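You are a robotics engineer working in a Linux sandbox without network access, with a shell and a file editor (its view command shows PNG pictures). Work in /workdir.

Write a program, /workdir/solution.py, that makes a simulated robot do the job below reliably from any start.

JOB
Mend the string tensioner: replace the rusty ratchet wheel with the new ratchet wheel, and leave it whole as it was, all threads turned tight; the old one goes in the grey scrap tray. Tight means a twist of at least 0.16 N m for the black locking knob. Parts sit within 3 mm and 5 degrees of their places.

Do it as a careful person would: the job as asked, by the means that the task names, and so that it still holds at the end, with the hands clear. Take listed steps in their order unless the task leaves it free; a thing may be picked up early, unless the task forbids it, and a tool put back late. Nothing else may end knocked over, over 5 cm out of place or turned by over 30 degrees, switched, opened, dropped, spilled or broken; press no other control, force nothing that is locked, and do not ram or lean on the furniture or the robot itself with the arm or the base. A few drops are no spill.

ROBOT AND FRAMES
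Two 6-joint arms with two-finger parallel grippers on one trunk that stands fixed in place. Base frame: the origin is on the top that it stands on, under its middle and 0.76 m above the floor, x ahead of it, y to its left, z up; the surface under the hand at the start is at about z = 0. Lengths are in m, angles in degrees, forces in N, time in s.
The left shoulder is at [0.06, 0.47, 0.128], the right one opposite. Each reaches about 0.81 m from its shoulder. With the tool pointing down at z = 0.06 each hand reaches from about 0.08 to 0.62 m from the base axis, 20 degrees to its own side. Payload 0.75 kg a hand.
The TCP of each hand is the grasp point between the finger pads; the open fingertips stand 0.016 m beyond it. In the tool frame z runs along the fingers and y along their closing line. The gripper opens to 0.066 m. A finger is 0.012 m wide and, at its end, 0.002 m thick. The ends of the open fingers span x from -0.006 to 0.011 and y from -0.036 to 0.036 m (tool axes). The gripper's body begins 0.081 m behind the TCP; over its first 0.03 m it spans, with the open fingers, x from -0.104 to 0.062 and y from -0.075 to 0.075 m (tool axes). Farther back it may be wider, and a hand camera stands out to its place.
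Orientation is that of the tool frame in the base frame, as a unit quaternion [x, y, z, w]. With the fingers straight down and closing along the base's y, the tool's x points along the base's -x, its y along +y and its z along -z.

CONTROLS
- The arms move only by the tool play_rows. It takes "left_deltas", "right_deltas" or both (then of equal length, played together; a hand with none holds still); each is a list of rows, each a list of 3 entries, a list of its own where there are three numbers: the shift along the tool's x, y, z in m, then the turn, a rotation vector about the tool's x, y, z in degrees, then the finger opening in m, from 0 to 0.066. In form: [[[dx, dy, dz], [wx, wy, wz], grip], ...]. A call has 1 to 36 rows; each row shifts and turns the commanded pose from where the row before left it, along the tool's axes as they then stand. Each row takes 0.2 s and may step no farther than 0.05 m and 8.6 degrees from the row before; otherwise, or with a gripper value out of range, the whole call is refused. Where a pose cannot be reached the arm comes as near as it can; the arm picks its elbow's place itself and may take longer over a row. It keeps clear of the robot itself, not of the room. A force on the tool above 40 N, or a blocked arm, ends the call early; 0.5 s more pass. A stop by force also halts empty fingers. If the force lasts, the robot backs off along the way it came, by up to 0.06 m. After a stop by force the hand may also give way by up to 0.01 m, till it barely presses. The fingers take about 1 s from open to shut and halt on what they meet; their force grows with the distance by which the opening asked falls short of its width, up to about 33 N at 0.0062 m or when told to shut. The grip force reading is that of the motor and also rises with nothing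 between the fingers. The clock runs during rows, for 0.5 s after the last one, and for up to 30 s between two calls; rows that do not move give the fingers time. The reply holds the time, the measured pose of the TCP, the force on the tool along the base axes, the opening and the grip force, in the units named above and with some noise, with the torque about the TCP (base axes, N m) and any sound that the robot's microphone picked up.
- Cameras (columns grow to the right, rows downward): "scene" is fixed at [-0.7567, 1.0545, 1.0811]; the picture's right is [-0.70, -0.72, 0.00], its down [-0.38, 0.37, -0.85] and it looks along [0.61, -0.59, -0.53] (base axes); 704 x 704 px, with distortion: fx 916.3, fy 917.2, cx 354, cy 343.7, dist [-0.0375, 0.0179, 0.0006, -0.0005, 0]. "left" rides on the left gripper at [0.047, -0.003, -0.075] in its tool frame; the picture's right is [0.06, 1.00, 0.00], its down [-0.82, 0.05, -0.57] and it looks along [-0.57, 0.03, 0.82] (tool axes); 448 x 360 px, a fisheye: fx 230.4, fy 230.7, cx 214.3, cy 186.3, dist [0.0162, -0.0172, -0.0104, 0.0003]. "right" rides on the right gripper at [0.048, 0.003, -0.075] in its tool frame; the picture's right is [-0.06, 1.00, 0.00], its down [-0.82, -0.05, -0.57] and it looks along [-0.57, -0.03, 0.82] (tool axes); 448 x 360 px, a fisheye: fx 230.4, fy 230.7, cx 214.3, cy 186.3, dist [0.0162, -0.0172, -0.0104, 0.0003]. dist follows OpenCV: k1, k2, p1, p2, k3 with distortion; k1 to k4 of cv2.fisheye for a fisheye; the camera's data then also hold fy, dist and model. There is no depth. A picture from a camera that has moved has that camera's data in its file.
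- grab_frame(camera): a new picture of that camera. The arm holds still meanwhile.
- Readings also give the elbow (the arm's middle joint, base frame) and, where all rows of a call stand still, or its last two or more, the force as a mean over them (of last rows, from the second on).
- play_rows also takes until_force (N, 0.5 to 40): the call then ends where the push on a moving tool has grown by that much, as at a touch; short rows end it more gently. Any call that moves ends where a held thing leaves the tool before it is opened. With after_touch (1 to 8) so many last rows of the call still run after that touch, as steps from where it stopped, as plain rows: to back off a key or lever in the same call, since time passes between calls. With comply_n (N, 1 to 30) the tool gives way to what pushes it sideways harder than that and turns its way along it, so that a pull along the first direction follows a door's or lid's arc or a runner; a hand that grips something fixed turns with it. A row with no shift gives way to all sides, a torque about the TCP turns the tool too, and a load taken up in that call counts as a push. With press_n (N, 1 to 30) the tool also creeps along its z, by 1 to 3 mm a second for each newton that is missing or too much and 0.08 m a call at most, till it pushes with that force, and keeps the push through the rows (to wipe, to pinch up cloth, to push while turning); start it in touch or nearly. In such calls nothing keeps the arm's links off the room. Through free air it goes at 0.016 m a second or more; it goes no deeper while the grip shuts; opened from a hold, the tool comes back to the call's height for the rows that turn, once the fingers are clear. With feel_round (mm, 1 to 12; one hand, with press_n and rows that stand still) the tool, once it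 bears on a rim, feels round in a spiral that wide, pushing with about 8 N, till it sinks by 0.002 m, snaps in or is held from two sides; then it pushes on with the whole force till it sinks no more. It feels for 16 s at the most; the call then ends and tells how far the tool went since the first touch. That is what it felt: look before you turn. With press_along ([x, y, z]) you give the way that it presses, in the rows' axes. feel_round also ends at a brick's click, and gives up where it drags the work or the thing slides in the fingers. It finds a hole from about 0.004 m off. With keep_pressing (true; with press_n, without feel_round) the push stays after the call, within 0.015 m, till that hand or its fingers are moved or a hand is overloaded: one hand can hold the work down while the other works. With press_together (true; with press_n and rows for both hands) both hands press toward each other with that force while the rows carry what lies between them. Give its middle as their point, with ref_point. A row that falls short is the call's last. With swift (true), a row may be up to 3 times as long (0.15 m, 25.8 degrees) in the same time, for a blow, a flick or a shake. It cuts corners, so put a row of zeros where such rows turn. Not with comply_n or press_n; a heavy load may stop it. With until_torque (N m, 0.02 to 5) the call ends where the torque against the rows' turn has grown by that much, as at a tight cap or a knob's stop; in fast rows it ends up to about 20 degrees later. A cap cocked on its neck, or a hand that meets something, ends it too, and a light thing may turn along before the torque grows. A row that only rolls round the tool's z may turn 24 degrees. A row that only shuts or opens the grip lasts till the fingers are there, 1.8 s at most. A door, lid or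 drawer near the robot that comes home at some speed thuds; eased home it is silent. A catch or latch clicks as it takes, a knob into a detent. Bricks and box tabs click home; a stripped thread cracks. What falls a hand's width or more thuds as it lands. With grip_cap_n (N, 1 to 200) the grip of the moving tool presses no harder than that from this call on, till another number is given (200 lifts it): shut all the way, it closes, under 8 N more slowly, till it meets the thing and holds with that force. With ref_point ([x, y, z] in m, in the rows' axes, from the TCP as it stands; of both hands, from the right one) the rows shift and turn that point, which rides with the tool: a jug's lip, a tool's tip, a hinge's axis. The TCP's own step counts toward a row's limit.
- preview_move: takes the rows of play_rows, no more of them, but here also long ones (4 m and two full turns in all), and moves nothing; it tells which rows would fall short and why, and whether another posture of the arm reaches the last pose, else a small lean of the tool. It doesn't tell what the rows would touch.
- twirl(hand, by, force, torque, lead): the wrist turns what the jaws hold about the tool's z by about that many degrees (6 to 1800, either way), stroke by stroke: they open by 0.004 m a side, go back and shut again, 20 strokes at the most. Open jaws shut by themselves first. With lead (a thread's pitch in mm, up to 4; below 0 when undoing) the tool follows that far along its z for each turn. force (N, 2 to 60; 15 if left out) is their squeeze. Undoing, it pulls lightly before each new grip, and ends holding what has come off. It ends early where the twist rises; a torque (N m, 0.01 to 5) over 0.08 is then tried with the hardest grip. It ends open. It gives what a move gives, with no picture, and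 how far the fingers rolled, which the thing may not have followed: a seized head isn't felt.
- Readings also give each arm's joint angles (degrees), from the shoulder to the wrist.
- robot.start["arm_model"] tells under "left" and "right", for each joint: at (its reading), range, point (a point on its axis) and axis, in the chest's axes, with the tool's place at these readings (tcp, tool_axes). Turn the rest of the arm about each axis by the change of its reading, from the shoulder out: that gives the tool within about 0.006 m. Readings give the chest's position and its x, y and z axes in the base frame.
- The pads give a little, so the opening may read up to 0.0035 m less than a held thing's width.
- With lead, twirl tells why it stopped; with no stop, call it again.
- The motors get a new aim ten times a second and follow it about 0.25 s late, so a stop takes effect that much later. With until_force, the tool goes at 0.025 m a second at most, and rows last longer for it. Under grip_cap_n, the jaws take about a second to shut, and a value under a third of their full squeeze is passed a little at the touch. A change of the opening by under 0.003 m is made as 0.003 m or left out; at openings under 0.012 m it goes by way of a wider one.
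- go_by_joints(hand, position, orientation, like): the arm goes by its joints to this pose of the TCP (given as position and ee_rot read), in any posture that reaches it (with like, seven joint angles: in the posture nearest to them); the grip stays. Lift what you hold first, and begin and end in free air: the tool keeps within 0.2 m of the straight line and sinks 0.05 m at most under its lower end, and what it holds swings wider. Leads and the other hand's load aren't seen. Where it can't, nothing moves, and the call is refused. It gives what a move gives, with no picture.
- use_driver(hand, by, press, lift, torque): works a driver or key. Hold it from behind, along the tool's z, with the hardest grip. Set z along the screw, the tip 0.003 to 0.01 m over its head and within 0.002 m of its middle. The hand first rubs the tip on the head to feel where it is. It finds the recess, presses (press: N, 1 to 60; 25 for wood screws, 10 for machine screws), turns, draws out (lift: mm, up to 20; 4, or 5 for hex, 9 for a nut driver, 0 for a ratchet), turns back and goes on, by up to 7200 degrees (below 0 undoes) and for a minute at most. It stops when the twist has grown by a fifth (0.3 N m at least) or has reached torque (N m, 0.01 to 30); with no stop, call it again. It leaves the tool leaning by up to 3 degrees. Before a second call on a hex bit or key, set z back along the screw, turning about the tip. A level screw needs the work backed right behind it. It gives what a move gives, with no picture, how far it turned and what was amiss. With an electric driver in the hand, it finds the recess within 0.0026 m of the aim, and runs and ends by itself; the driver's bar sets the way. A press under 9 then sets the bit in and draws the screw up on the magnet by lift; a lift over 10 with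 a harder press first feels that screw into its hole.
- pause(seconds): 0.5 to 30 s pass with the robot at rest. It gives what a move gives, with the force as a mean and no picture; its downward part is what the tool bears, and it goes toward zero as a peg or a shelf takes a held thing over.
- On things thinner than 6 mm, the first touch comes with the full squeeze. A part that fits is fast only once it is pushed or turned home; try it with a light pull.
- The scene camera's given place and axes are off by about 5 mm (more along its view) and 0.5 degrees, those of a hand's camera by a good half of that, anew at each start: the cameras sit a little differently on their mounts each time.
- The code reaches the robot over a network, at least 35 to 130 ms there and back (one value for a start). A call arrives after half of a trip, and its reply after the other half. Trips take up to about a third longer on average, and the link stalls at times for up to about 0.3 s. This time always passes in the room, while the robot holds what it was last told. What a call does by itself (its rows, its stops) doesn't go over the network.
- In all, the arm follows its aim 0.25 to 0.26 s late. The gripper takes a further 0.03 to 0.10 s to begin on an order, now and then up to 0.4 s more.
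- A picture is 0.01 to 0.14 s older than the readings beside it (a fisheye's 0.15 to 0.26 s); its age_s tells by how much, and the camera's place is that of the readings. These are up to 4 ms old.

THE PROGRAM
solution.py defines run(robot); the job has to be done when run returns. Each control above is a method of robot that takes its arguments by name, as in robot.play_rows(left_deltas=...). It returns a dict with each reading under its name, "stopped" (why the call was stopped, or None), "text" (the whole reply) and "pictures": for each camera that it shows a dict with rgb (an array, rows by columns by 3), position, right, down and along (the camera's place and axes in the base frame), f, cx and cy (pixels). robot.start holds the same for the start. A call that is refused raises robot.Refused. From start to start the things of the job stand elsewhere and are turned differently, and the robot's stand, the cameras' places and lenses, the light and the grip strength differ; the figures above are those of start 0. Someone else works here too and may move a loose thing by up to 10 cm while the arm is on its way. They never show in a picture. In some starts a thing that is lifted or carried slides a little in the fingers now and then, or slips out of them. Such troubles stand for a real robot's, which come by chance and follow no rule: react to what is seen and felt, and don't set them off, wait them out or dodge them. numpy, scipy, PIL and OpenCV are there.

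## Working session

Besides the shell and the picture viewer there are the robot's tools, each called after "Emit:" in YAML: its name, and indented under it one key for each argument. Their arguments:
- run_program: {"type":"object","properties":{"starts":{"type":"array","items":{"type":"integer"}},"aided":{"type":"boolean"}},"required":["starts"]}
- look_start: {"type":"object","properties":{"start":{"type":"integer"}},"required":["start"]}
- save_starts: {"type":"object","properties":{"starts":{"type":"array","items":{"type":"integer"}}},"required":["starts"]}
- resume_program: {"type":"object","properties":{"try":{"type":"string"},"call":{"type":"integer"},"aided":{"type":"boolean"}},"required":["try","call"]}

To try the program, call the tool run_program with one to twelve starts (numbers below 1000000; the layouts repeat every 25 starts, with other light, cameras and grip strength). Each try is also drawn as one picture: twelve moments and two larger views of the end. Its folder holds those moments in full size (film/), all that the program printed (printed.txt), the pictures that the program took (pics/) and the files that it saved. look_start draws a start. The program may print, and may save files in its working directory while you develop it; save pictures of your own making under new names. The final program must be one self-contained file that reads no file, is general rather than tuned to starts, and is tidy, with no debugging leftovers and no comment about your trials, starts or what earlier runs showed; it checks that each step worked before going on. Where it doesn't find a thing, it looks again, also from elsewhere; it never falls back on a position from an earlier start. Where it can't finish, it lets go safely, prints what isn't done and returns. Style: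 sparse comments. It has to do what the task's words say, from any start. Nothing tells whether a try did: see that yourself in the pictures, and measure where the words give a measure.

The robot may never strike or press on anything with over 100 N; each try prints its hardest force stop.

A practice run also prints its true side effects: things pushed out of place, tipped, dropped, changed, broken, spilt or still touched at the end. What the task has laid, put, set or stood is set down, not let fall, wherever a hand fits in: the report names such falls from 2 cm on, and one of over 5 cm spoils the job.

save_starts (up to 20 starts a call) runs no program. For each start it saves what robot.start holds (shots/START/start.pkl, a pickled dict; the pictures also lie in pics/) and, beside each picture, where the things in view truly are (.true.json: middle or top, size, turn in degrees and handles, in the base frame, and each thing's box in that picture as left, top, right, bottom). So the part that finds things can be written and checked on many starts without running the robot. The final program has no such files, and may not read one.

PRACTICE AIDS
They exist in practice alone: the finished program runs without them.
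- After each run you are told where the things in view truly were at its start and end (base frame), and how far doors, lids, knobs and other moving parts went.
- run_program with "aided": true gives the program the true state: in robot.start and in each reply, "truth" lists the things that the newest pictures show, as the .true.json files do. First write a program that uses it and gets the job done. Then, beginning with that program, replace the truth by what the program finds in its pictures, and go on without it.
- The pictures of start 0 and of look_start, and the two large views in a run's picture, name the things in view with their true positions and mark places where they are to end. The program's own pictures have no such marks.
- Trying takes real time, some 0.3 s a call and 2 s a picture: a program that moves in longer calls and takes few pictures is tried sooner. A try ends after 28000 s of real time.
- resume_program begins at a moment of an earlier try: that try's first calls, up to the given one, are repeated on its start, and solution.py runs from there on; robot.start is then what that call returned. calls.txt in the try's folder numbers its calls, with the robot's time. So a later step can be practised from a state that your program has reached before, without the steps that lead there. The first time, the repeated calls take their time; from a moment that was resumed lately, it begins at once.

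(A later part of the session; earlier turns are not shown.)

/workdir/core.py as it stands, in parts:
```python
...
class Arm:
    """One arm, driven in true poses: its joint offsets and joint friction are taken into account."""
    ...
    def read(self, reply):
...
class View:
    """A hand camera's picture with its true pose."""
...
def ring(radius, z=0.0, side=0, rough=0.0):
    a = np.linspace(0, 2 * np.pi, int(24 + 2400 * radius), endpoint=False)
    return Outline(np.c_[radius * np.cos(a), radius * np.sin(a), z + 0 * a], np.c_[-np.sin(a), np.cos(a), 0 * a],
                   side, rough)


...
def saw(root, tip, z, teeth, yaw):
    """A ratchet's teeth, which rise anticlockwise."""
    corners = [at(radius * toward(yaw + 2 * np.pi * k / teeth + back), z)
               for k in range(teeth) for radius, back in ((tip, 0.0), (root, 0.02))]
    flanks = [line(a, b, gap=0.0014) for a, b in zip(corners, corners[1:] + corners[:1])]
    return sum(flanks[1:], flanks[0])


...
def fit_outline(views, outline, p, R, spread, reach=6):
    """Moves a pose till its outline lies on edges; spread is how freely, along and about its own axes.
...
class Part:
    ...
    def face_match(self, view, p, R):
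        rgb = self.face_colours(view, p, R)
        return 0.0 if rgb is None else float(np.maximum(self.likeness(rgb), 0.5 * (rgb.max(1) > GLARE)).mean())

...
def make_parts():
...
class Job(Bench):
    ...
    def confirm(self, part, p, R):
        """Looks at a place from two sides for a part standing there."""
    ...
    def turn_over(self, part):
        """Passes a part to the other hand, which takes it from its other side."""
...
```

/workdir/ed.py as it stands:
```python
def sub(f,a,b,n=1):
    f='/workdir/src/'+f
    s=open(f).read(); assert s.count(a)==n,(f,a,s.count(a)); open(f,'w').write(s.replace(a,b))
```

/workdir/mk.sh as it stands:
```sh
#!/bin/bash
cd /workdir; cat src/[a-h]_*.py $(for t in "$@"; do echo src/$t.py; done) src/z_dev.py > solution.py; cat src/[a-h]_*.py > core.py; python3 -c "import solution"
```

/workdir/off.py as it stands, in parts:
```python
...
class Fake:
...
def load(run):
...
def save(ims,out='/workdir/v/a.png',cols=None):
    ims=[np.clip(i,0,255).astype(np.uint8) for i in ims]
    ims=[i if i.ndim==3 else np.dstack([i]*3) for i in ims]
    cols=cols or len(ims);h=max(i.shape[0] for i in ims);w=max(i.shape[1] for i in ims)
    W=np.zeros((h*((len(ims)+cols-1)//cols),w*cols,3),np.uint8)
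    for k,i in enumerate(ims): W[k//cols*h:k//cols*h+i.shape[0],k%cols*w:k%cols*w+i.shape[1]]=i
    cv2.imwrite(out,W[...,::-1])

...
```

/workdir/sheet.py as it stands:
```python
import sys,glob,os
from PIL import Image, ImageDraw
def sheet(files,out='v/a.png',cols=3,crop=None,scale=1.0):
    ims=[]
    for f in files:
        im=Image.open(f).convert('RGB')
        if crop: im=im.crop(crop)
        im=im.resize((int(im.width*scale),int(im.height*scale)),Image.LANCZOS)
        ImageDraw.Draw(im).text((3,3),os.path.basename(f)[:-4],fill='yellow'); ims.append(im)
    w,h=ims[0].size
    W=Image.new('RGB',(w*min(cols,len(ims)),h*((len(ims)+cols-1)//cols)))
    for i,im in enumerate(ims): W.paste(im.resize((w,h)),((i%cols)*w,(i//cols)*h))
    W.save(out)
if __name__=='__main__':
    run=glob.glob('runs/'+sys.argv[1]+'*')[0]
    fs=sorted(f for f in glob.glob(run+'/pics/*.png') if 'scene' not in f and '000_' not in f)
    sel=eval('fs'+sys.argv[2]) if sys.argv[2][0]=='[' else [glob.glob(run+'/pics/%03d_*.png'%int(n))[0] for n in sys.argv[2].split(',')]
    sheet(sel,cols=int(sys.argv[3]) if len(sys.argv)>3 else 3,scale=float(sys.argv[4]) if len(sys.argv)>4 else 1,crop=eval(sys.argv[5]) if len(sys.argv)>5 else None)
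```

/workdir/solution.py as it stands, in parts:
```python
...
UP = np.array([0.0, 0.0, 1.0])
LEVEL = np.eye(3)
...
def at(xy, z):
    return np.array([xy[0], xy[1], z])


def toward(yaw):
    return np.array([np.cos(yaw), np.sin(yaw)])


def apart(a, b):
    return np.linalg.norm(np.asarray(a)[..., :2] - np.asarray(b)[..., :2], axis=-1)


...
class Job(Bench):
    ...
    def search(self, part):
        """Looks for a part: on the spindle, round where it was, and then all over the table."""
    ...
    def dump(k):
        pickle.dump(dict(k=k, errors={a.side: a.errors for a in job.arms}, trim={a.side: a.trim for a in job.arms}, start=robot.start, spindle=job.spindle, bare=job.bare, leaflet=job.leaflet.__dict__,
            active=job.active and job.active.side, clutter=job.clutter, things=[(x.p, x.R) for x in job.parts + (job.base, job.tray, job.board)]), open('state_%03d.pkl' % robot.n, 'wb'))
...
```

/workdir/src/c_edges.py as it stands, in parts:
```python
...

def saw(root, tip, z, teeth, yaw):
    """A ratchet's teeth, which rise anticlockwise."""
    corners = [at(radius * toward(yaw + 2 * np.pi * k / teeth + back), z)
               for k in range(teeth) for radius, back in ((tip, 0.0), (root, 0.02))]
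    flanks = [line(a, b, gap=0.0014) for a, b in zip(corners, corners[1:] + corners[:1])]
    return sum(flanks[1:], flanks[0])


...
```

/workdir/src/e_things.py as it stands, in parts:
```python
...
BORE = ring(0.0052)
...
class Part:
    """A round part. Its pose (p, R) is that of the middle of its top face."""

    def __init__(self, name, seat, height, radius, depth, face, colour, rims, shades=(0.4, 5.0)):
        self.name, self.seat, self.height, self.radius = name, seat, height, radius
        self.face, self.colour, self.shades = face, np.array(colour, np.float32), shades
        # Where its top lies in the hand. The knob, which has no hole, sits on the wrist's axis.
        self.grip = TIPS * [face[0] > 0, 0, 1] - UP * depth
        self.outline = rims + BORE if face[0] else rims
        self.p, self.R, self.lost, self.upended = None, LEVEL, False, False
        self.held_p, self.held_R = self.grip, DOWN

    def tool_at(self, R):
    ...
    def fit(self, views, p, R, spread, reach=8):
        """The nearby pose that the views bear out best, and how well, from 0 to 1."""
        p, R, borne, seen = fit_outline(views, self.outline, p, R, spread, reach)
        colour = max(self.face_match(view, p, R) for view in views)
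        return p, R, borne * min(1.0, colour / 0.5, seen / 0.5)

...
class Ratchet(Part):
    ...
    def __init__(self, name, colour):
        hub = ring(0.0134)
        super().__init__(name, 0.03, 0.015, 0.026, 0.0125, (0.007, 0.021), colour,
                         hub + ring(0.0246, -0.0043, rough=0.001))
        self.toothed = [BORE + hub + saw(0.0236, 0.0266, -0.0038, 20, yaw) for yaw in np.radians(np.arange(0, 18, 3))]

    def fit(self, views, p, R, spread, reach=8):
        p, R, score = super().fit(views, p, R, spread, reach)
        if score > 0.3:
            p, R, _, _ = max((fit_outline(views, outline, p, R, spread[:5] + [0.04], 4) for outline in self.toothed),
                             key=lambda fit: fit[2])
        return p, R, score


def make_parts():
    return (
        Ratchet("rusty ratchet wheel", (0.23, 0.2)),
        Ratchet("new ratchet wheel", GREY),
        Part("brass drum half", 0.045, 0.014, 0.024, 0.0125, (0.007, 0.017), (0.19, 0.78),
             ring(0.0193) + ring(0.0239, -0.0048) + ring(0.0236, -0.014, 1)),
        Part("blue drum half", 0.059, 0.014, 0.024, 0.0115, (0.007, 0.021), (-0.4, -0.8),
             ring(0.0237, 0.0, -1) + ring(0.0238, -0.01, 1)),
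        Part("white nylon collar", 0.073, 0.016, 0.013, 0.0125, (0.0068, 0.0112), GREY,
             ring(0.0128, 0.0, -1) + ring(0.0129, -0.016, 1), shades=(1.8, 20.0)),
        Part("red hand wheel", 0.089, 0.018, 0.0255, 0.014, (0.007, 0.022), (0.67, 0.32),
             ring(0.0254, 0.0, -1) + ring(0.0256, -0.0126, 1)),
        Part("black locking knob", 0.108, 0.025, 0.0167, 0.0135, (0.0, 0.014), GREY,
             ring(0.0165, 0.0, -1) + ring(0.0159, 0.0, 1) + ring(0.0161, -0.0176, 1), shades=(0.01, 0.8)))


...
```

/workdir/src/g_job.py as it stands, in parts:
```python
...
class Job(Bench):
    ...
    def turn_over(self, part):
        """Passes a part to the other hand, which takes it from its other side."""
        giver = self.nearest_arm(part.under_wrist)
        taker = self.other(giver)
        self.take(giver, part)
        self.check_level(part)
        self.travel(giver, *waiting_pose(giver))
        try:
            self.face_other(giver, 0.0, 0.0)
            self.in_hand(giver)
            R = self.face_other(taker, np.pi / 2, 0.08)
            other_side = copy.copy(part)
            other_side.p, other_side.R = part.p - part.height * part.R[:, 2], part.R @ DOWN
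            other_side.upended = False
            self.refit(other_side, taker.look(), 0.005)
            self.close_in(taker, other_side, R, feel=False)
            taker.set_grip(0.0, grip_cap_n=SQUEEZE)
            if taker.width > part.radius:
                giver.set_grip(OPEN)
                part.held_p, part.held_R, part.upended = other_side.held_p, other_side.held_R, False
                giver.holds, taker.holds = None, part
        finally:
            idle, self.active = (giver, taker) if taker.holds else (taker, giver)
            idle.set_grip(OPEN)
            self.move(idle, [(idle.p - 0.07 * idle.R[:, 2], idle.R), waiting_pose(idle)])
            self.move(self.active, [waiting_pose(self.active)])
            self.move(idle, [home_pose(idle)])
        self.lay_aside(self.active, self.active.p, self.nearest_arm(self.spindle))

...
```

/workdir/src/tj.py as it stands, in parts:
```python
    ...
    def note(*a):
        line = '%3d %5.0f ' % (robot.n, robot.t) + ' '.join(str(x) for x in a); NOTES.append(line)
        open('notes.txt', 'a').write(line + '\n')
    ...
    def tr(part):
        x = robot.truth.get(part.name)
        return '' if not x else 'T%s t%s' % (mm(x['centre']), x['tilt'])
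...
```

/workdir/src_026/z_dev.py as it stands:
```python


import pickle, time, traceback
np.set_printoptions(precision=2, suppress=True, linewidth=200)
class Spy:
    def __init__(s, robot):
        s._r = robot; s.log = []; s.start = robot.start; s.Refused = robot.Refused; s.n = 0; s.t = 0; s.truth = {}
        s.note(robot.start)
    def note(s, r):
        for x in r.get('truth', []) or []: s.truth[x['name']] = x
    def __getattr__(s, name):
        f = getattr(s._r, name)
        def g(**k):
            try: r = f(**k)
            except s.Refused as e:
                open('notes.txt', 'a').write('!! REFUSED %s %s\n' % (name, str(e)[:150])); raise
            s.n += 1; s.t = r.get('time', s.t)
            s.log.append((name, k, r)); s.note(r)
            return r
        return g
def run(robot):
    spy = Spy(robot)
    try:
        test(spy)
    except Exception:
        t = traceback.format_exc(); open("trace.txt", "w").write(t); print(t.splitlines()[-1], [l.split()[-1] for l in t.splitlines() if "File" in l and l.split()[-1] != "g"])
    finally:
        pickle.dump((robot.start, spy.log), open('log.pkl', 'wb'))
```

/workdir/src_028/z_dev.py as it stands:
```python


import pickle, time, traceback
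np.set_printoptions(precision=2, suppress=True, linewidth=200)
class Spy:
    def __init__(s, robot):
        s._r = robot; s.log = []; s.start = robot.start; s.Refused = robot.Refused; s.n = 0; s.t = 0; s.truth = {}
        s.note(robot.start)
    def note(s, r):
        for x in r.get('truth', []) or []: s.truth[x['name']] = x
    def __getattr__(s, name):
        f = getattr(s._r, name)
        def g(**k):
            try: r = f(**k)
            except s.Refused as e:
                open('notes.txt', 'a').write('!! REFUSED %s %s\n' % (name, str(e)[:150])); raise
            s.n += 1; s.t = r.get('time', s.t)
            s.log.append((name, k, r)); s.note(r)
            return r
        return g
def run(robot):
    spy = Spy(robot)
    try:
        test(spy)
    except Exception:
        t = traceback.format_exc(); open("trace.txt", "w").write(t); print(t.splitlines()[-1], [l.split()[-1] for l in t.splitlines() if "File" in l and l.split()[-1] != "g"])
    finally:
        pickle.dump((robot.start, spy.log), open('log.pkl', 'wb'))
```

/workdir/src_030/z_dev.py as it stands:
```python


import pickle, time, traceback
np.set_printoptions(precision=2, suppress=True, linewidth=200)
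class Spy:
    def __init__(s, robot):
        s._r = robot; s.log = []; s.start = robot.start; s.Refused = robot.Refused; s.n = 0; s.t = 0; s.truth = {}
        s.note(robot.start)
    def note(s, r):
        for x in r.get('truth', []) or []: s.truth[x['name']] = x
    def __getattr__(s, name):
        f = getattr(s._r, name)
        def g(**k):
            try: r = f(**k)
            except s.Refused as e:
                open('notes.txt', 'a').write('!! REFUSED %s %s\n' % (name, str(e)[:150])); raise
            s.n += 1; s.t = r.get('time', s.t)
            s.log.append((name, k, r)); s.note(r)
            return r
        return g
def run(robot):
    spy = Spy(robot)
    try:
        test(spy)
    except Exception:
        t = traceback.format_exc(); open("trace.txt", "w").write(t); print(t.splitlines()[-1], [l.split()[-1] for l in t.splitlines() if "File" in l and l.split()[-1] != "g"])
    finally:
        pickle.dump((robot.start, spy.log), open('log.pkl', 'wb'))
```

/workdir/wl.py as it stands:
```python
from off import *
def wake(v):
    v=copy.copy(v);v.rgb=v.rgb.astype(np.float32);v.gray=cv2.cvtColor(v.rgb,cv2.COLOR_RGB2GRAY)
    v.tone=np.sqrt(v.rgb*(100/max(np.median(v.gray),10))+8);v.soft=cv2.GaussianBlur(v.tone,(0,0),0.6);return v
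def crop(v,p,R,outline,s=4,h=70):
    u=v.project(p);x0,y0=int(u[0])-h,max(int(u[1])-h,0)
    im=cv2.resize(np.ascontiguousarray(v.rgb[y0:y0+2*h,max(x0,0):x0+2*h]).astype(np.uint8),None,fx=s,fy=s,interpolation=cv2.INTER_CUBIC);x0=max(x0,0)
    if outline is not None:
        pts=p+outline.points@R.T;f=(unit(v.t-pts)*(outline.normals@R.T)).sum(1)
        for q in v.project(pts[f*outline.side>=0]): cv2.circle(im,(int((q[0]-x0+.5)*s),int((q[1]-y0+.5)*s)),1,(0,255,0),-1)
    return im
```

Emit:
resume_program:
  try: "028_start88"
  call: 187
  aided: true

```text
start 88: the program ran to its end; ended at 356 s after 15 calls; force stops 0; side effects: none; picture: runs/031_start88/film.png
truly, at the start (base frame, m): tensioner base middle [0.195, -0.065, 0.061], turned -109.0 degrees; new ratchet wheel middle [0.275, 0.186, 0.015], turned 0.0 degrees; brass drum half middle [0.195, -0.065, 0.052], turned -109.0 degrees; blue drum half middle [0.195, -0.065, 0.066], turned -109.0 degrees; white nylon collar middle [0.195, -0.065, 0.081], turned -109.0 degrees; red hand wheel middle [0.195, -0.065, 0.098], turned -109.0 degrees; black locking knob middle [0.195, -0.065, 0.12], turned -109.0 degrees; rusty ratchet wheel middle [0.195, -0.065, 0.038], turned -109.0 degrees; winder scrap top [0.367, -0.31, 0.004], turned -68.0 degrees; grey scrap tray middle [0.367, -0.31, 0.016], turned -68.0 degrees; string hook middle [0.453, 0.553, 0.006], turned 96.0 degrees; stringing awl middle [0.446, 0.617, 0.006], turned 70.0 degrees; tensioner leaflet middle [0.56, -0.118, 0.133], turned -88.0 degrees; purple racket string middle [0.69, 0.407, 0.001]; torn-off packet strip middle [0.664, 0.614, 0.0], its own corners [[0.713, 0.59, 0.0], [0.719, 0.608, 0.0], [0.615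, 0.638, 0.0], [0.61, 0.62, 0.0]], 100% lying open; spare part board middle [0.308, 0.154, 0.01], turned -81.0 degrees
truly, at the end (base frame, m): tensioner base middle [0.195, -0.065, 0.061], turned -109.0 degrees; new ratchet wheel middle [0.275, 0.186, 0.015], turned 0.0 degrees; brass drum half middle [0.284, -0.213, 0.007], turned -80.0 degrees; blue drum half middle [0.243, -0.321, 0.007], turned -173.0 degrees; white nylon collar middle [0.187, -0.288, 0.008], turned -132.0 degrees; red hand wheel middle [0.059, -0.253, 0.009], turned -112.0 degrees; black locking knob middle [0.12, -0.219, 0.013], turned -130.0 degrees; rusty ratchet wheel middle [0.365, -0.309, 0.012], turned -157.0 degrees; winder scrap top [0.367, -0.31, 0.004], turned -68.0 degrees; grey scrap tray middle [0.367, -0.31, 0.016], turned -68.0 degrees; spare part board middle [0.308, 0.154, 0.01], turned -81.0 degrees; stringing awl middle [0.446, 0.617, 0.006], turned 70.0 degrees; string hook middle [0.453, 0.553, 0.006], turned 96.0 degrees; tensioner leaflet middle [0.56, -0.118, 0.133], turned -88.0 degrees
<run_path>.Lost: the blue drum half is not where it should be ['run', 'test', 'experiment', 'turn_over', 'travel', 'move', 'check_hold']
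```

```bash
cd /workdir && cat > src/x1.py <<'E'

RESUME='/workdir/runs/028_start37/state_189.pkl'
def experiment(job, robot, note, mm, tr):
    for part in (job.spacers[1], job.new, job.spacers[0]):
        job.turn_over(part)
        robot.grab_frame(camera='scene')
        note('FLIPPED', part.name, tr(part))
        job.confirm(part, part.p, part.R)
E
./mk.sh tj x1
```

```text
(no output)
```

Emit:
resume_program:
  try: "028_start37"
  call: 189
  aided: true

```text
start 37: the program ran to its end; ended at 387 s after 23 calls; force stops 0; side effects: winder upper is still touched; picture: runs/032_start37/film.png
truly, at the start (base frame, m): tensioner base middle [0.195, -0.133, 0.061], turned -123.0 degrees; new ratchet wheel middle [0.151, 0.239, 0.016], turned -132.0 degrees; brass drum half middle [0.195, -0.133, 0.052], turned -123.0 degrees; blue drum half middle [0.195, -0.133, 0.066], turned -123.0 degrees; white nylon collar middle [0.195, -0.133, 0.081], turned -123.0 degrees; red hand wheel middle [0.195, -0.133, 0.098], turned -123.0 degrees; black locking knob middle [0.195, -0.133, 0.12], turned -123.0 degrees; rusty ratchet wheel middle [0.195, -0.133, 0.038], turned -123.0 degrees; winder scrap top [0.24, -0.352, 0.004], turned -77.0 degrees; string hook middle [0.303, 0.553, 0.006], turned 96.0 degrees; stringing awl middle [0.296, 0.617, 0.006], turned 70.0 degrees; grey scrap tray middle [0.24, -0.352, 0.016], turned -77.0 degrees; purple racket string middle [0.54, 0.407, 0.001]; torn-off packet strip middle [0.514, 0.614, 0.0], its own corners [[0.563, 0.59, 0.0], [0.569, 0.608, 0.0], [0.465, 0.638, 0.0], [0.46, 0.62, 0.0]], 100% lying open; clipper lever middle [0.408, 0.722, 0.013], turned to -0.0 degrees (shut 0.0,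 open 16.0); nail clipper middle [0.409, 0.72, 0.005], turned 107.0 degrees
truly, at the end (base frame, m): tensioner base middle [0.195, -0.133, 0.061], turned -123.0 degrees; brass drum half middle [0.258, -0.24, 0.007], turned -63.0 degrees; blue drum half middle [0.222, -0.262, 0.248], turned -121.0 degrees; white nylon collar middle [0.161, 0.081, 0.008], turned -93.0 degrees; red hand wheel middle [0.2, 0.028, 0.009], turned -113.0 degrees; black locking knob middle [0.122, -0.264, 0.013], turned -156.0 degrees; rusty ratchet wheel middle [0.238, -0.351, 0.012], turned -167.0 degrees; winder scrap top [0.24, -0.352, 0.004], turned -77.0 degrees; spare part board middle [0.148, 0.209, 0.01], turned -70.0 degrees; grey scrap tray middle [0.24, -0.352, 0.016], turned -77.0 degrees; string hook middle [0.303, 0.553, 0.006], turned 96.0 degrees; stringing awl middle [0.296, 0.617, 0.006], turned 70.0 degrees; tensioner leaflet middle [0.434, -0.091, 0.133], turned -91.0 degrees; purple racket string middle [0.54, 0.407, 0.001]
truly, parts that move: clipper lever turns from 0 (shut) to 16 (open) degrees: -0 at the start, -0 to -0 on the way, -0 at the end
<run_path>.Lost: the blue drum half is not where it should be ['run', 'test', 'experiment', 'turn_over', 'refit']
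```

```bash
cd /workdir && cut -c1-200 runs/032_start37/notes.txt; python3 - <<'E'
import glob
from sheet import sheet
run='runs/032_start37'
fs=sorted(f for f in glob.glob(run+'/pics/*.png') if 'scene' not in f and '000_' not in f)
print(fs[-3:],sorted(glob.glob(run+'/film/*')))
sheet(fs[-2:]+sorted(glob.glob(run+'/film/*'))[-5:-1],cols=3)
E
```

```text
195   350 refit blue drum [321.7 -448.4 15.0] tilt [0.0 0.0] moved 0.3 q 0.65 T[320.0 -457.0 7.0] t0
197   354 lower True off [0.1 -0.6 0.2] F [2. 1. 4.]
198   354 refit blue drum [321.4 -448.1 15.3] tilt [0.0 0.0] moved 0.6 q 0.82 T[320.0 -457.0 7.0] t0
198   354 reach_round right [0.3 1.0 -0.2] pitch 0
205   369 in_hand blue drum [248.6 4.7 274.3] held [0.1 -0.1 -0.3] tilt [0.5 -0.1] w 47.2 F [-5. -7. -1.] q 0.85 T[259.0 4.0 274.0] t90
207   375 !! refit the blue drum half is not where it should be q 0.20
['runs/032_start37/pics/232_right.png', 'runs/032_start37/pics/240_right.png', 'runs/032_start37/pics/242_left.png'] ['runs/032_start37/film/00_0s.png', 'runs/032_start37/film/01_19s.png', 'runs/032_start37/film/02_50s.png', 'runs/032_start37/film/03_77s.png', 'runs/032_start37/film/04_104s.png', 'runs/032_start37/film/05_134s.png', 'runs/032_start37/film/06_162s.png', 'runs/032_start37/film/07_207s.png', 'runs/032_start37/film/08_244s.png', 'runs/032_start37/film/09_290s.png', 'runs/032_start37/film/10_359s.png', 'runs/032_start37/film/11_387s.png']
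```

View /workdir/v/a.png

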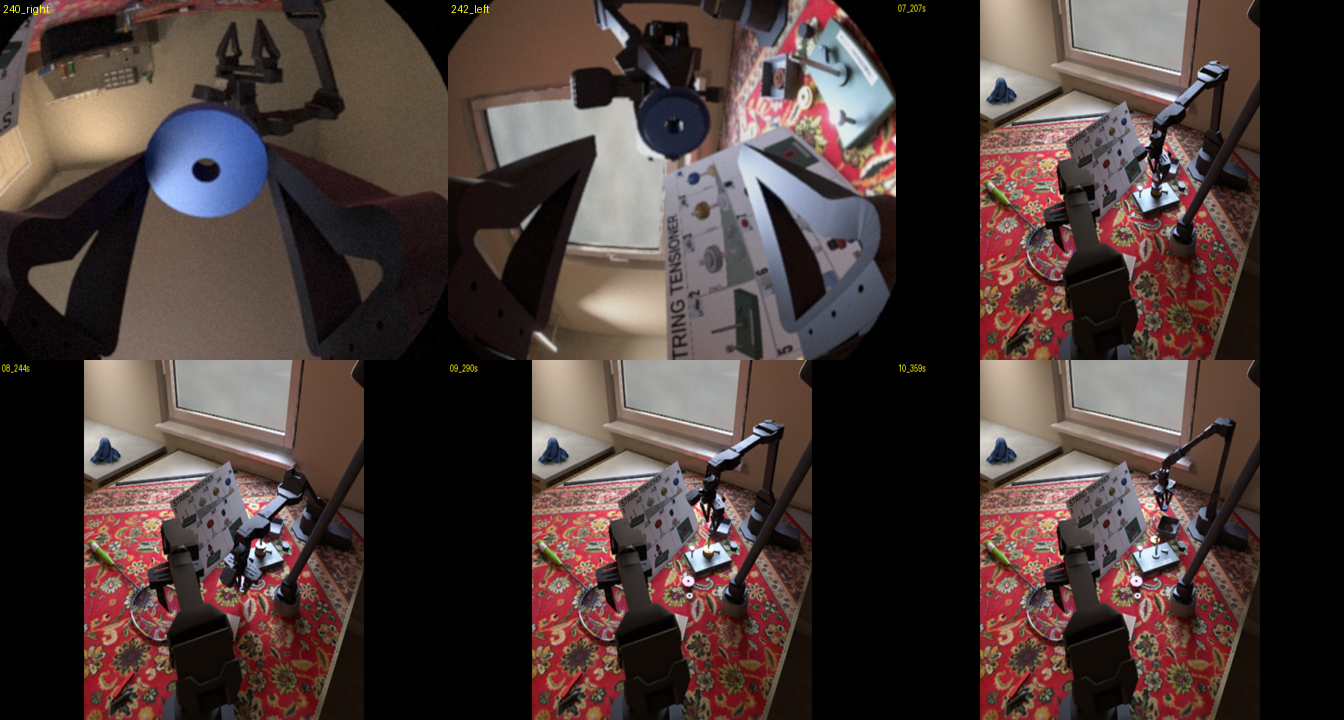

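```bash
cd /workdir && python3 - <<'E'
from wl import *
S=pickle.load(open('runs/028_start37/state_189.pkl','rb'))
st,log=pickle.load(open('runs/032_start37/log.pkl','rb'))
arms={h:Arm(Fake(S['start']),h) for h in ('left','right')}
for h in arms: arms[h].errors=S['errors'][h]
V=[]
for name,k,r in log:
    if 'time' in r:
        for a in arms.values(): a.read(r)
    if name=='grab_frame' and k['camera']!='scene': V.append(View(r['pictures'][k['camera']],arms[k['camera']]))
g,v=V[-2:];P=make_parts();blue,brass=P[3],P[2]
p=np.array([248.6,4.7+14,274.3])/1000;R=g.tool_R
print(v.tool_p*1000,g.tool_p*1000,np.degrees(np.arccos(-v.tool_R[:,2]@g.tool_R[:,2])))
ims=[]
for o in (blue.outline,brass.outline):
    fits=[fit_outline([v],o,p+R@[x,y,z],R,[.004,.004,.005,.1,.1,0],8) for x in np.arange(-.02,.021,.008) for y in np.arange(-.02,.021,.008) for z in (0,)]
    fits.sort(key=lambda f:-f[2])
    for f in fits[:4]: print((f[0]-p)*1000,round(f[2],2),round(blue.face_match(v,f[0],f[1]),2),np.degrees(np.arccos(f[1][:,2]@R[:,2])).round(1))
    w=copy.copy(v);w.rgb=np.clip(v.rgb*2.5,0,255);ims.append(crop(w,fits[0][0],fits[0][1],o,4,60))
ims.append(crop(w,p,R,o,4,60))
save(ims)
E
```

```text
[248.31  79.09 281.61] [248.53   0.5  277.48] 0.5929909751286361
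[ 5.07 -7.61  0.2 ] 0.6 0.17 8.0
[ 1.9  -4.46  1.88] 0.44 0.18 2.8
[ 4.31 -1.44 -6.92] 0.27 0.13 3.5
[ 2.72  5.95 -8.74] 0.25 0.11 9.2
[ 3.57 -4.18  0.8 ] 0.57 0.17 2.1
[ 3.55 -4.13  0.83] 0.57 0.17 2.0
[ 2.69 -1.28  1.88] 0.47 0.16 3.0
[ 9.25 -4.64  1.94] 0.28 0.14 11.0
```

View /workdir/v/a.png

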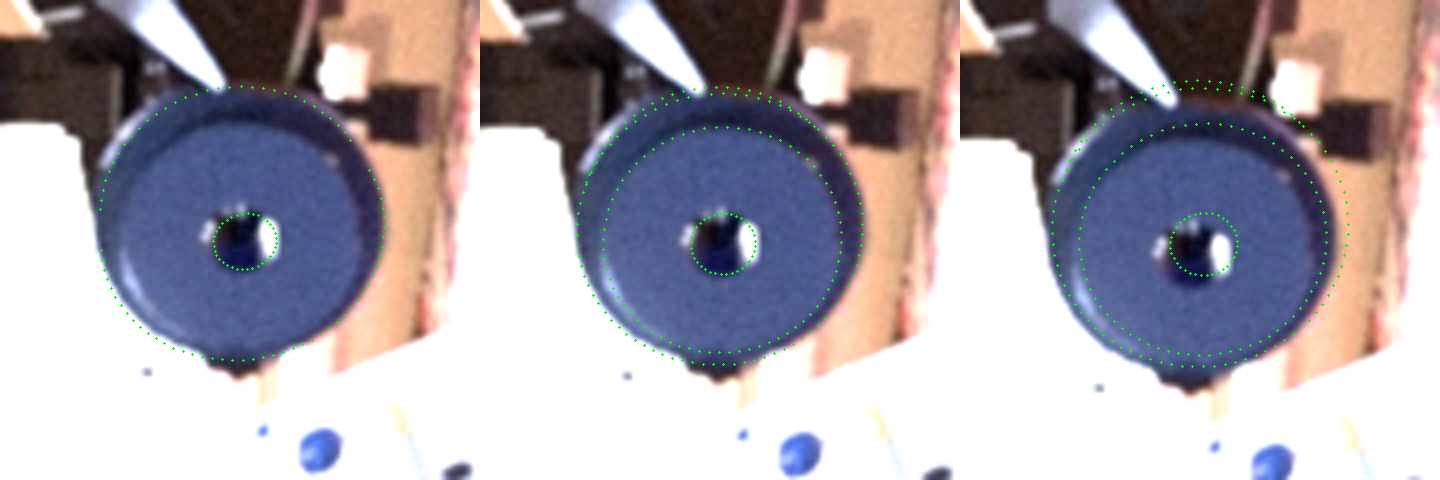

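```bash
cd /workdir && python3 - <<'E'
from ed import sub
sub('e_things.py', '''    """A round part. Its pose (p, R) is that of the middle of its top face."""

    def __init__(self, name, seat, height, radius, depth, face, colour, rims, shades=(0.4, 5.0)):
''', '''    """A round part. Its pose (p, R) is that of the middle of its top face, or of its underside if it is upended."""

    def __init__(self, name, seat, height, radius, depth, face, colour, outlines, shades=(0.4, 5.0)):
''')
sub('e_things.py', "        self.outline = rims + BORE if face[0] else rims\n", "        self.outlines = outlines\n")
sub('e_things.py', '''        p, R, borne, seen = fit_outline(views, self.outline, p, R, spread, reach)
        colour = max(self.face_match(view, p, R) for view in views)
''', '''        p, R, borne, seen = fit_outline(views, self.outlines[self.upended], p, R, spread, reach)
        in_shadow = R[2, 2] < 0.3
        colour = 1.0 if in_shadow else max(self.face_match(view, p, R) for view in views)
''')
sub('e_things.py', '''        hub = ring(0.0134)
        super().__init__(name, 0.03, 0.015, 0.026, 0.0125, (0.007, 0.021), colour,
                         hub + ring(0.0246, -0.0043, rough=0.001))
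        self.toothed = [BORE + hub + saw(''', '''        hub = BORE + ring(0.0134)
        super().__init__(name, 0.03, 0.015, 0.026, 0.0125, (0.007, 0.021), colour,
                         [hub + ring(0.0246, -0.0043, rough=0.001)] * 2)
        self.toothed = [hub + saw(''')
sub('e_things.py', '''        if score > 0.3:
''', '''        if score > 0.3 and not self.upended:
''')
sub('e_things.py', '''def make_parts():
    return (''', '''def make_parts():
    stepped = BORE + ring(0.0193) + ring(0.0239, -0.0048) + ring(0.0236, -0.014, 1)
    plain = BORE + ring(0.0237, 0.0, -1) + ring(0.0238, -0.01, 1)
    return (''')
sub('e_things.py', '''(0.19, 0.78),
             ring(0.0193) + ring(0.0239, -0.0048) + ring(0.0236, -0.014, 1)),''', '''(0.19, 0.78), [stepped, plain]),''')
sub('e_things.py', '''(-0.4, -0.8),
             ring(0.0237, 0.0, -1) + ring(0.0238, -0.01, 1)),''', '''(-0.4, -0.8), [plain, stepped]),''')
sub('e_things.py', "ring(0.0128, 0.0, -1) + ring(0.0129, -0.016, 1), shades", "[BORE + ring(0.0128, 0.0, -1) + ring(0.0129, -0.016, 1)], shades")
sub('e_things.py', "ring(0.0254, 0.0, -1) + ring(0.0256, -0.0126, 1)),", "[BORE + ring(0.0254, 0.0, -1) + ring(0.0256, -0.0126, 1)]),")
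sub('e_things.py', "ring(0.0165, 0.0, -1) + ring(0.0159, 0.0, 1) + ring(0.0161, -0.0176, 1), shades", "[ring(0.0165, 0.0, -1) + ring(0.0159, 0.0, 1) + ring(0.0161, -0.0176, 1)], shades")
sub('g_job.py', "other_side.upended = False", "other_side.upended = not part.upended")
sub('g_job.py', "other_side.held_p, other_side.held_R, False", "other_side.held_p, other_side.held_R, other_side.upended")
E
./mk.sh tj x1
```

```text
(no output)
```

Emit:
resume_program:
  try: "028_start37"
  call: 189
  aided: true

```text
start 37: the program ran to its end; ended at 577 s after 137 calls; force stops 0; side effects: none; picture: runs/033_start37/film.png
truly, at the start (base frame, m): tensioner base middle [0.195, -0.133, 0.061], turned -123.0 degrees; new ratchet wheel middle [0.151, 0.239, 0.016], turned -132.0 degrees; brass drum half middle [0.195, -0.133, 0.052], turned -123.0 degrees; blue drum half middle [0.195, -0.133, 0.066], turned -123.0 degrees; white nylon collar middle [0.195, -0.133, 0.081], turned -123.0 degrees; red hand wheel middle [0.195, -0.133, 0.098], turned -123.0 degrees; black locking knob middle [0.195, -0.133, 0.12], turned -123.0 degrees; rusty ratchet wheel middle [0.195, -0.133, 0.038], turned -123.0 degrees; winder scrap top [0.24, -0.352, 0.004], turned -77.0 degrees; string hook middle [0.303, 0.553, 0.006], turned 96.0 degrees; stringing awl middle [0.296, 0.617, 0.006], turned 70.0 degrees; grey scrap tray middle [0.24, -0.352, 0.016], turned -77.0 degrees; purple racket string middle [0.54, 0.407, 0.001]; torn-off packet strip middle [0.514, 0.614, 0.0], its own corners [[0.563, 0.59, 0.0], [0.569, 0.608, 0.0], [0.465, 0.638, 0.0], [0.46, 0.62, 0.0]], 100% lying open; clipper lever middle [0.408, 0.722, 0.013], turned to -0.0 degrees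 (shut 0.0, open 16.0); nail clipper middle [0.409, 0.72, 0.005], turned 107.0 degrees
truly, at the end (base frame, m): 
truly, parts that move: clipper lever turns from 0 (shut) to 16 (open) degrees: -0 at the start, -0 to -0 on the way, -0 at the end
```

```bash
cd /workdir && cut -c1-170 runs/033_start37/notes.txt; python3 - <<'E'
import glob
from sheet import sheet
run='runs/033_start37'
fs=sorted(f for f in glob.glob(run+'/pics/*.png') if 'scene' not in f and '000_' not in f)
fs=[f for f in fs if int(f.split('/')[-1][:3])>225]
print(len(fs))
sheet(fs,cols=6,scale=0.6)
E
```

```text
195   350 refit blue drum [321.9 -448.5 14.9] tilt [0.0 0.0] moved 0.2 q 0.68 T[320.0 -457.0 7.0] t0
197   354 lower True off [0.0 -0.7 0.8] F [2. 0. 5.]
198   354 refit blue drum [321.6 -448.1 15.3] tilt [0.0 0.0] moved 0.7 q 0.84 T[320.0 -457.0 7.0] t0
198   354 reach_round right [0.4 1.1 0.3] pitch 0
205   369 in_hand blue drum [248.6 4.4 274.8] held [-0.3 -0.2 -0.4] tilt [1.0 -0.1] w 47.2 F [-5. -7. -1.] q 0.85 T[259.0 3.0 274.0] t90
207   374 refit blue drum [251.8 14.8 275.9] tilt [-1.1 57.3] moved 4.9 q 0.58 T[259.0 4.0 275.0] t91
210   378 refit blue drum [251.0 17.3 276.9] tilt [-1.6 57.3] moved 2.8 q 0.57 T[258.0 5.0 275.0] t91
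219   399 in_hand blue drum [256.6 65.8 55.8] held [3.2 0.8 -4.3] tilt [0.4 0.2] w 47.2 F [ 2. -2.  3.] q 0.58 T[269.0 59.0 48.0] t179
222   404 send in row 9 (e force on the tool changed  [249.6 59.2 17.1] F [-0.  0.  8.]
223   406 lower True off [0.7 -1.5 4.0] F [-0.  0.  8.]
226   409 refit blue drum [254.9 64.0 14.4] tilt [0.0 0.0] moved 3.0 q 0.58 T[267.0 58.0 7.0] t180
227   409 FLIPPED blue drum half T[267.0 58.0 7.0] t180
233   417 confirm blue drum [254.9 64.0 14.4] True q 0.56 T[267.0 58.0 7.0] t180
236   421 refit new ratch [134.5 243.2 25.2] tilt [0.0 0.0] moved 9.5 q 0.49 T[151.0 239.0 16.0] t0
239   424 refit new ratch [134.3 243.5 25.2] tilt [0.0 0.0] moved 0.3 q 0.51 T[151.0 239.0 16.0] t0
241   428 lower True off [-0.1 -1.4 0.4] F [ 1. -1.  4.]
242   428 refit new ratch [134.1 243.5 24.6] tilt [0.0 0.0] moved 0.6 q 0.52 T[151.0 239.0 16.0] t0
242   428 reach_round left [0.3 0.8 1.2] pitch 0
249   441 in_hand new ratch [249.7 -6.8 273.9] held [-0.5 0.7 2.3] tilt [-0.7 0.3] w 51.2 F [-4.  6. -2.] q 0.52 T[259.0 -21.0 272.0] t90
251   447 refit new ratch [249.1 -23.3 273.9] tilt [-7.4 -56.8] moved 1.6 q 0.35 T[258.0 -22.0 273.0] t90
254   450 refit new ratch [248.6 -22.4 274.5] tilt [-9.7 -56.4] moved 1.1 q 0.38 T[258.0 -22.0 274.0] t90
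257   453 refit new ratch [249.1 -22.1 274.5] tilt [-10.4 -56.3] moved 0.7 q 0.37 T[258.0 -23.0 274.0] t90
267   477 in_hand new ratch [321.2 -448.3 52.6] held [0.8 1.5 0.2] tilt [10.5 0.0] w 51.2 F [3. 0. 1.] q 0.33 T[318.0 -459.0 45.0] t169
269   481 lower True off [0.1 -0.1 1.6] F [-0. -1.  9.]
272   484 refit new ratch [320.1 -449.7 15.8] tilt [0.0 0.0] moved 2.5 q 0.33 T[319.0 -459.0 8.0] t178
273   484 FLIPPED new ratchet wheel T[319.0 -459.0 8.0] t178
279   492 confirm new ratch [320.1 -449.7 15.8] False q 0.35 T[319.0 -459.0 8.0] t178
282   497 refit brass dru [252.5 -232.5 14.3] tilt [0.0 0.0] moved 0.1 q 0.62 T[258.0 -240.0 7.0] t0
284   502 lower True off [0.1 0.7 0.0] F [1. 2. 4.]
285   502 refit brass dru [252.4 -232.9 15.2] tilt [0.0 0.0] moved 1.0 q 0.66 T[258.0 -240.0 7.0] t0
285   502 reach_round right [0.7 -1.0 -1.0] pitch 0
292   516 in_hand brass dru [248.8 5.0 270.6] held [1.7 -0.3 1.1] tilt [2.1 0.3] w 47.2 F [-5. -7. -2.] q 0.60 T[258.0 -240.0 7.0] t0
294   521 refit brass dru [252.3 13.5 270.0] tilt [-1.3 57.2] moved 6.5 q 0.63 T[258.0 -240.0 7.0] t0
297   525 refit brass dru [252.1 15.6 270.7] tilt [-1.0 57.2] moved 2.2 q 0.55 T[258.0 -240.0 7.0] t0
300   528 refit brass dru [252.5 15.7 270.7] tilt [-1.1 57.2] moved 0.4 q 0.53 T[258.0 -240.0 7.0] t0
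309   549 in_hand brass dru [252.6 -2.4 54.5] held [1.2 0.9 -2.1] tilt [1.1 -0.1] w 47.2 F [-0.  1.  0.] q 0.79 T[258.0 -240.0 7.0] t0
312   554 send in row 9 (e force on the tool changed  [250.9 -11.6 17.0] F [-0.  2.  8.]
313   556 lower True off [-0.4 -0.6 2.6] F [-1.  1.  8.]
316   559 refit brass dru [253.2 -7.3 13.6] tilt [0.0 0.0] moved 2.3 q 0.70 T[258.0 -240.0 7.0] t0
317   559 FLIPPED brass drum half T[258.0 -240.0 7.0] t0
325   577 confirm brass dru [253.2 -7.3 13.6] True q 0.63 T[258.0 -240.0 7.0] t0
30
```

View /workdir/v/a.png

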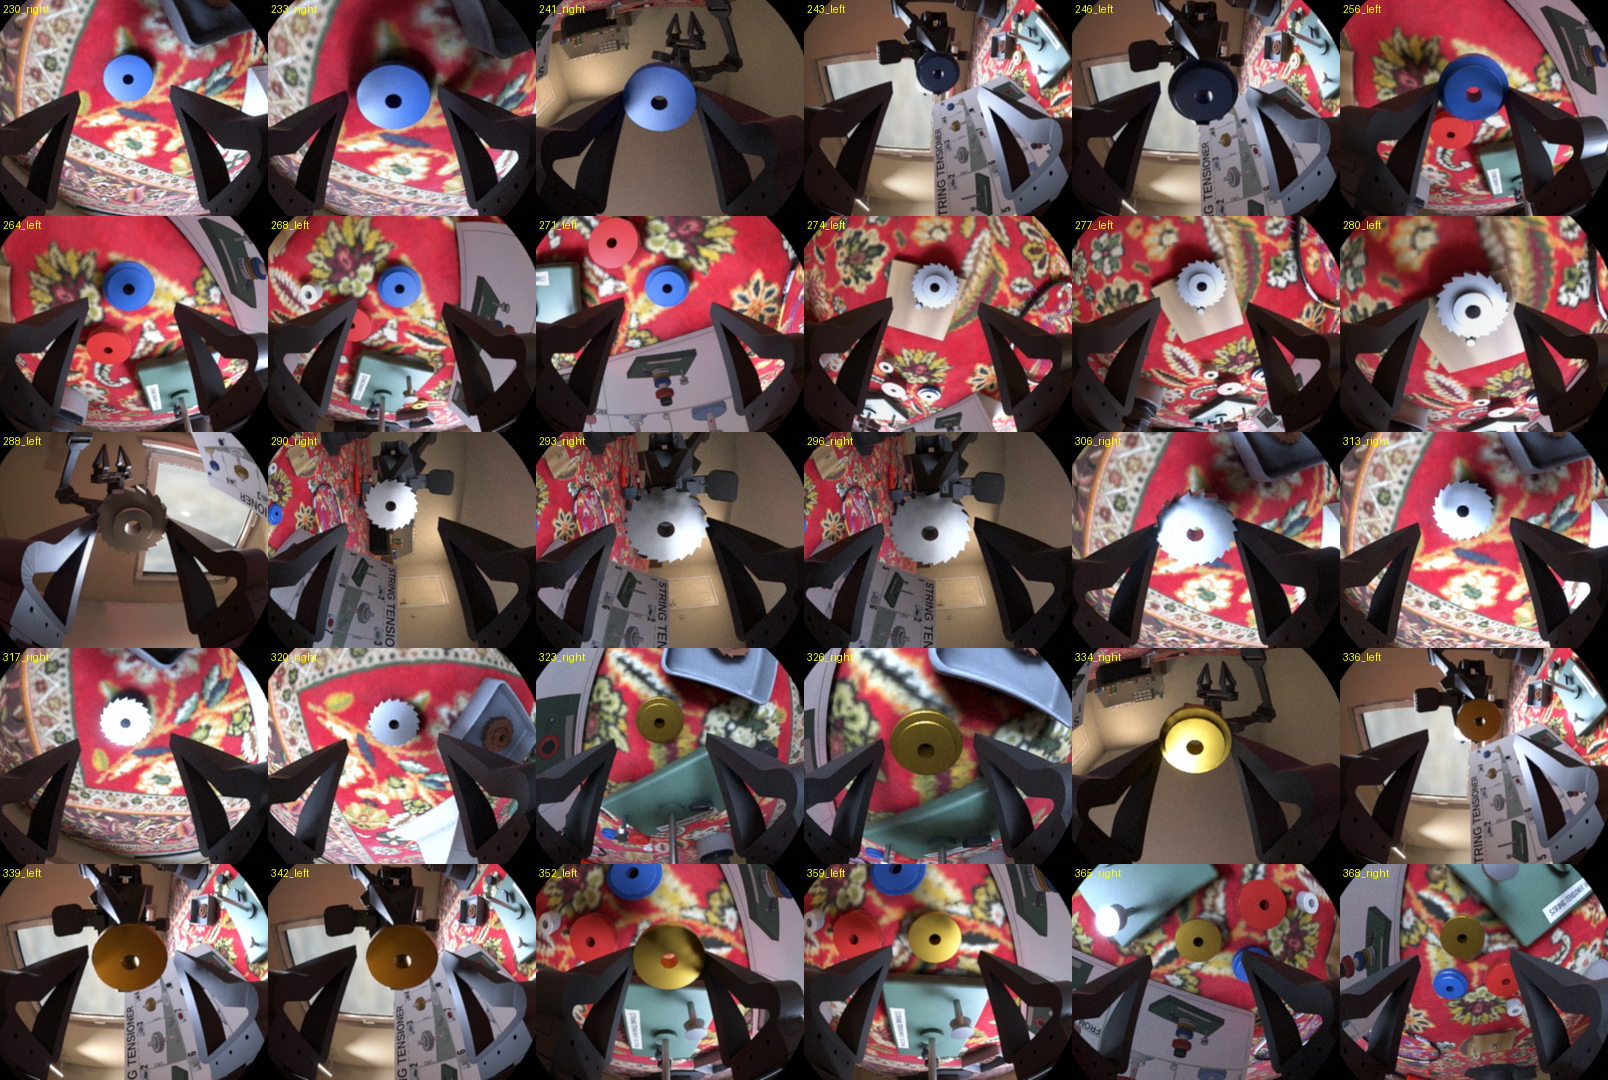

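```bash
cd /workdir && python3 - <<'E'
from ed import sub
sub('c_edges.py', '''def saw(root, tip, z, teeth, yaw):
    """A ratchet's teeth, which rise anticlockwise."""
    corners = [at(radius * toward(yaw + 2 * np.pi * k / teeth + back), z)
               for k in range(teeth) for radius, back in ((tip, 0.0), (root, 0.02))]
''', '''def saw(radii, z, teeth, yaw):
    """A ratchet's teeth, whose steep flanks run anticlockwise from the first radius to the second."""
    corners = [at(radius * toward(yaw + 2 * np.pi * k / teeth + angle), z)
               for k in range(teeth) for radius, angle in zip(radii, (0.0, 0.02))]
''')
sub('e_things.py', '''        hub = BORE + ring(0.0134)
        super().__init__(name, 0.03, 0.015, 0.026, 0.0125, (0.007, 0.021), colour,
                         [hub + ring(0.0246, -0.0043, rough=0.001)] * 2)
        self.toothed = [hub + saw(0.0236, 0.0266, -0.0038, 20, yaw) for yaw in np.radians(np.arange(0, 18, 3))]
''', '''        hub, yaws = BORE + ring(0.0134), np.radians(np.arange(0, 18, 3))
        super().__init__(name, 0.03, 0.015, 0.026, 0.0125, (0.007, 0.021), colour,
                         [hub + ring(0.0246, -0.0043, rough=0.001), BORE + ring(0.0248, rough=0.001)])
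        self.toothed = [[hub + saw((0.0266, 0.0236), -0.0038, 20, yaw) for yaw in yaws],
                        [BORE + saw((0.0236, 0.0266), 0.0, 20, yaw) for yaw in yaws]]
''')
sub('e_things.py', '''        if score > 0.3 and not self.upended:
            p, R, _, _ = max((fit_outline(views, outline, p, R, spread[:5] + [0.04], 4) for outline in self.toothed),
                             key=lambda fit: fit[2])
''', '''        if score > 0.3:
            p, R, _, _ = max((fit_outline(views, outline, p, R, spread[:5] + [0.04], 4)
                              for outline in self.toothed[self.upended]), key=lambda fit: fit[2])
''')
E
./mk.sh tj x1; cat > an57.py <<'E'
# dataset of confirm pairs (and look_round triples) with truth
from off import *
import re,gc,sys,os
out=[]
for d in sorted(sum([glob.glob('runs/'+a) for a in sys.argv[2:]],[])):
    run=d.split('/')[1];want=[]
    if not os.path.exists(d+'/notes.txt'): continue
    for l in open(d+'/notes.txt'):
        w=l.split()
        if w[2]=='confirm':
            p=np.array([float(x)/1000 for x in re.search(r'\[(\S+) (\S+) (\S+)\]',l).groups()])
            m=re.search(r'T\[(\S+) (\S+) (\S+)\] t(\d+)',l)
            if m: want.append((int(w[0]),w[3],p,'True' in l,np.array([float(x)/1000 for x in m.groups()[:3]]),int(m[4])))
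    if not want: continue
    f=sorted(glob.glob(d+'/state_*.pkl'))
    src=open(d+'/solution.py').read();m=re.findall(r"^RESUME='(.*)'",src,re.M)
    S=pickle.load(open(m[-1] if m else f[0],'rb'));n0=int(m[-1][-7:-4]) if m else 0
    st,log=pickle.load(open(d+'/log.pkl','rb'))
    arms={h:Arm(Fake(S['start']),h) for h in ('left','right')}
    for h in arms: arms[h].errors=S['errors'][h]
    pics=[(n0+n+1,n) for n,(name,k,r) in enumerate(log) if name=='grab_frame' and k['camera']!='scene']
    def view(i):
        j=i
        while 'time' not in log[j][2] or 'left_position' not in log[j][2]: j-=1
        h=log[i][1]['camera'];arms[h].read(log[j][2])
        v=View(log[i][2]['pictures'][h],arms[h]);v.arm=None;v.rgb=v.rgb.astype(np.uint8);v.gray=v.tone=v.soft=None;return v
    for n,name,p,ok,T,t in want:
        if apart(p,S['spindle'])<0.012: continue
        out.append((run,n,[view(i) for a,i in pics if a<=n][-2:] if 0 else [view(i) for a,i in [x for x in pics if x[0]<=n][-2:]],name,p,ok,T,t))
    del log;gc.collect()
pickle.dump(out,open('v/%s.pkl'%sys.argv[1],'wb'));print(len(out))
E
python3 an57.py conf '02[3-9]_*' '03*'; cat > an58.py <<'E'
from wl import *
import sys
D=sum([pickle.load(open('v/%s.pkl'%a,'rb')) for a in sys.argv[1:]],[]);P={p.name.split()[0]:p for p in make_parts()}
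import collections
out=collections.defaultdict(list)
for run,n,vs,name,p,ok,T,t in D:
    part=P[name]
    if len(part.outlines)<2 or apart(p,T)>0.022 or (name=='rusty' and n%3): continue
    if run.startswith('033') and name=='brass': t=180
    vs=[wake(v) for v in vs];s=[];b=[]
    for up in (False,True):
        part.upended=up
        f=max((part.fit(vs,p+UP*dz,LEVEL,[.004]*3+[.12,.12,0],10) for dz in (-.004,0,.004)),key=lambda f:f[2]);s.append(f[2])
        if hasattr(part,'toothed'): b.append(max(fit_outline(vs,o,f[0],f[1],[.002]*3+[.05,.05,.04],4)[2] for o in part.toothed[up]))
    out[name,t>90].append('%.2f/%.2f'%tuple(s)+('(%.2f/%.2f)'%tuple(b) if b else '')+('t%d'%t if 8<t<170 else ''))
for k in sorted(out): print(k,' '.join(out[k]),'\n')
E
python3 an58.py conf
```

```text
163
('blue', False) 0.76/0.45 0.79/0.46 0.79/0.47 0.68/0.41 0.65/0.42 0.70/0.40 0.75/0.45 0.79/0.47 0.71/0.42 0.81/0.51 0.76/0.49 0.73/0.48 

('blue', True) 0.43/0.38t143 0.41/0.42t143 0.25/0.31t143 0.42/0.35t143 0.63/0.59 0.25/0.17t127 0.66/0.56 

('brass', False) 0.52/0.60 0.59/0.58 0.63/0.64 0.61/0.62 0.63/0.63 0.62/0.60 0.64/0.65 0.61/0.62t22 0.61/0.71 0.68/0.67t19 0.36/0.38t36 0.54/0.57 

('new', False) 0.56/0.53(0.68/0.26)t17 0.55/0.56(0.63/0.26) 0.60/0.60(0.75/0.27) 0.58/0.59(0.73/0.29) 0.55/0.61(0.57/0.39) 0.57/0.58(0.67/0.27) 0.56/0.53(0.65/0.26) 0.58/0.56(0.71/0.26) 0.60/0.58(0.66/0.31)t14 0.59/0.59(0.69/0.30)t14 0.48/0.52(0.50/0.25) 0.52/0.55(0.60/0.26) 0.59/0.60(0.71/0.29) 0.54/0.48(0.56/0.27)t27 0.52/0.55(0.58/0.25)t15 0.55/0.47(0.56/0.23)t27 0.20/0.22(0.15/0.13) 0.61/0.59(0.76/0.27) 0.56/0.59(0.72/0.29) 0.53/0.55(0.61/0.26) 

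('new', True) 0.35/0.58(0.21/0.59) 

('rusty', False) 0.62/0.62(0.52/0.27) 0.56/0.60(0.45/0.27) 0.58/0.60(0.48/0.26) 0.63/0.64(0.53/0.28) 0.59/0.60(0.50/0.26) 0.63/0.61(0.55/0.27) 0.63/0.59(0.55/0.27) 0.64/0.61(0.57/0.26) 0.61/0.60(0.53/0.27) 0.56/0.59(0.45/0.25) 0.58/0.58(0.48/0.26) 0.62/0.63(0.51/0.28) 0.62/0.65(0.51/0.29) 0.62/0.63(0.53/0.28) 0.62/0.61(0.54/0.28) 0.65/0.63(0.57/0.28) 0.60/0.60(0.51/0.26) 0.56/0.56(0.45/0.25) 0.62/0.61(0.52/0.28) 0.62/0.60(0.53/0.27) 
```

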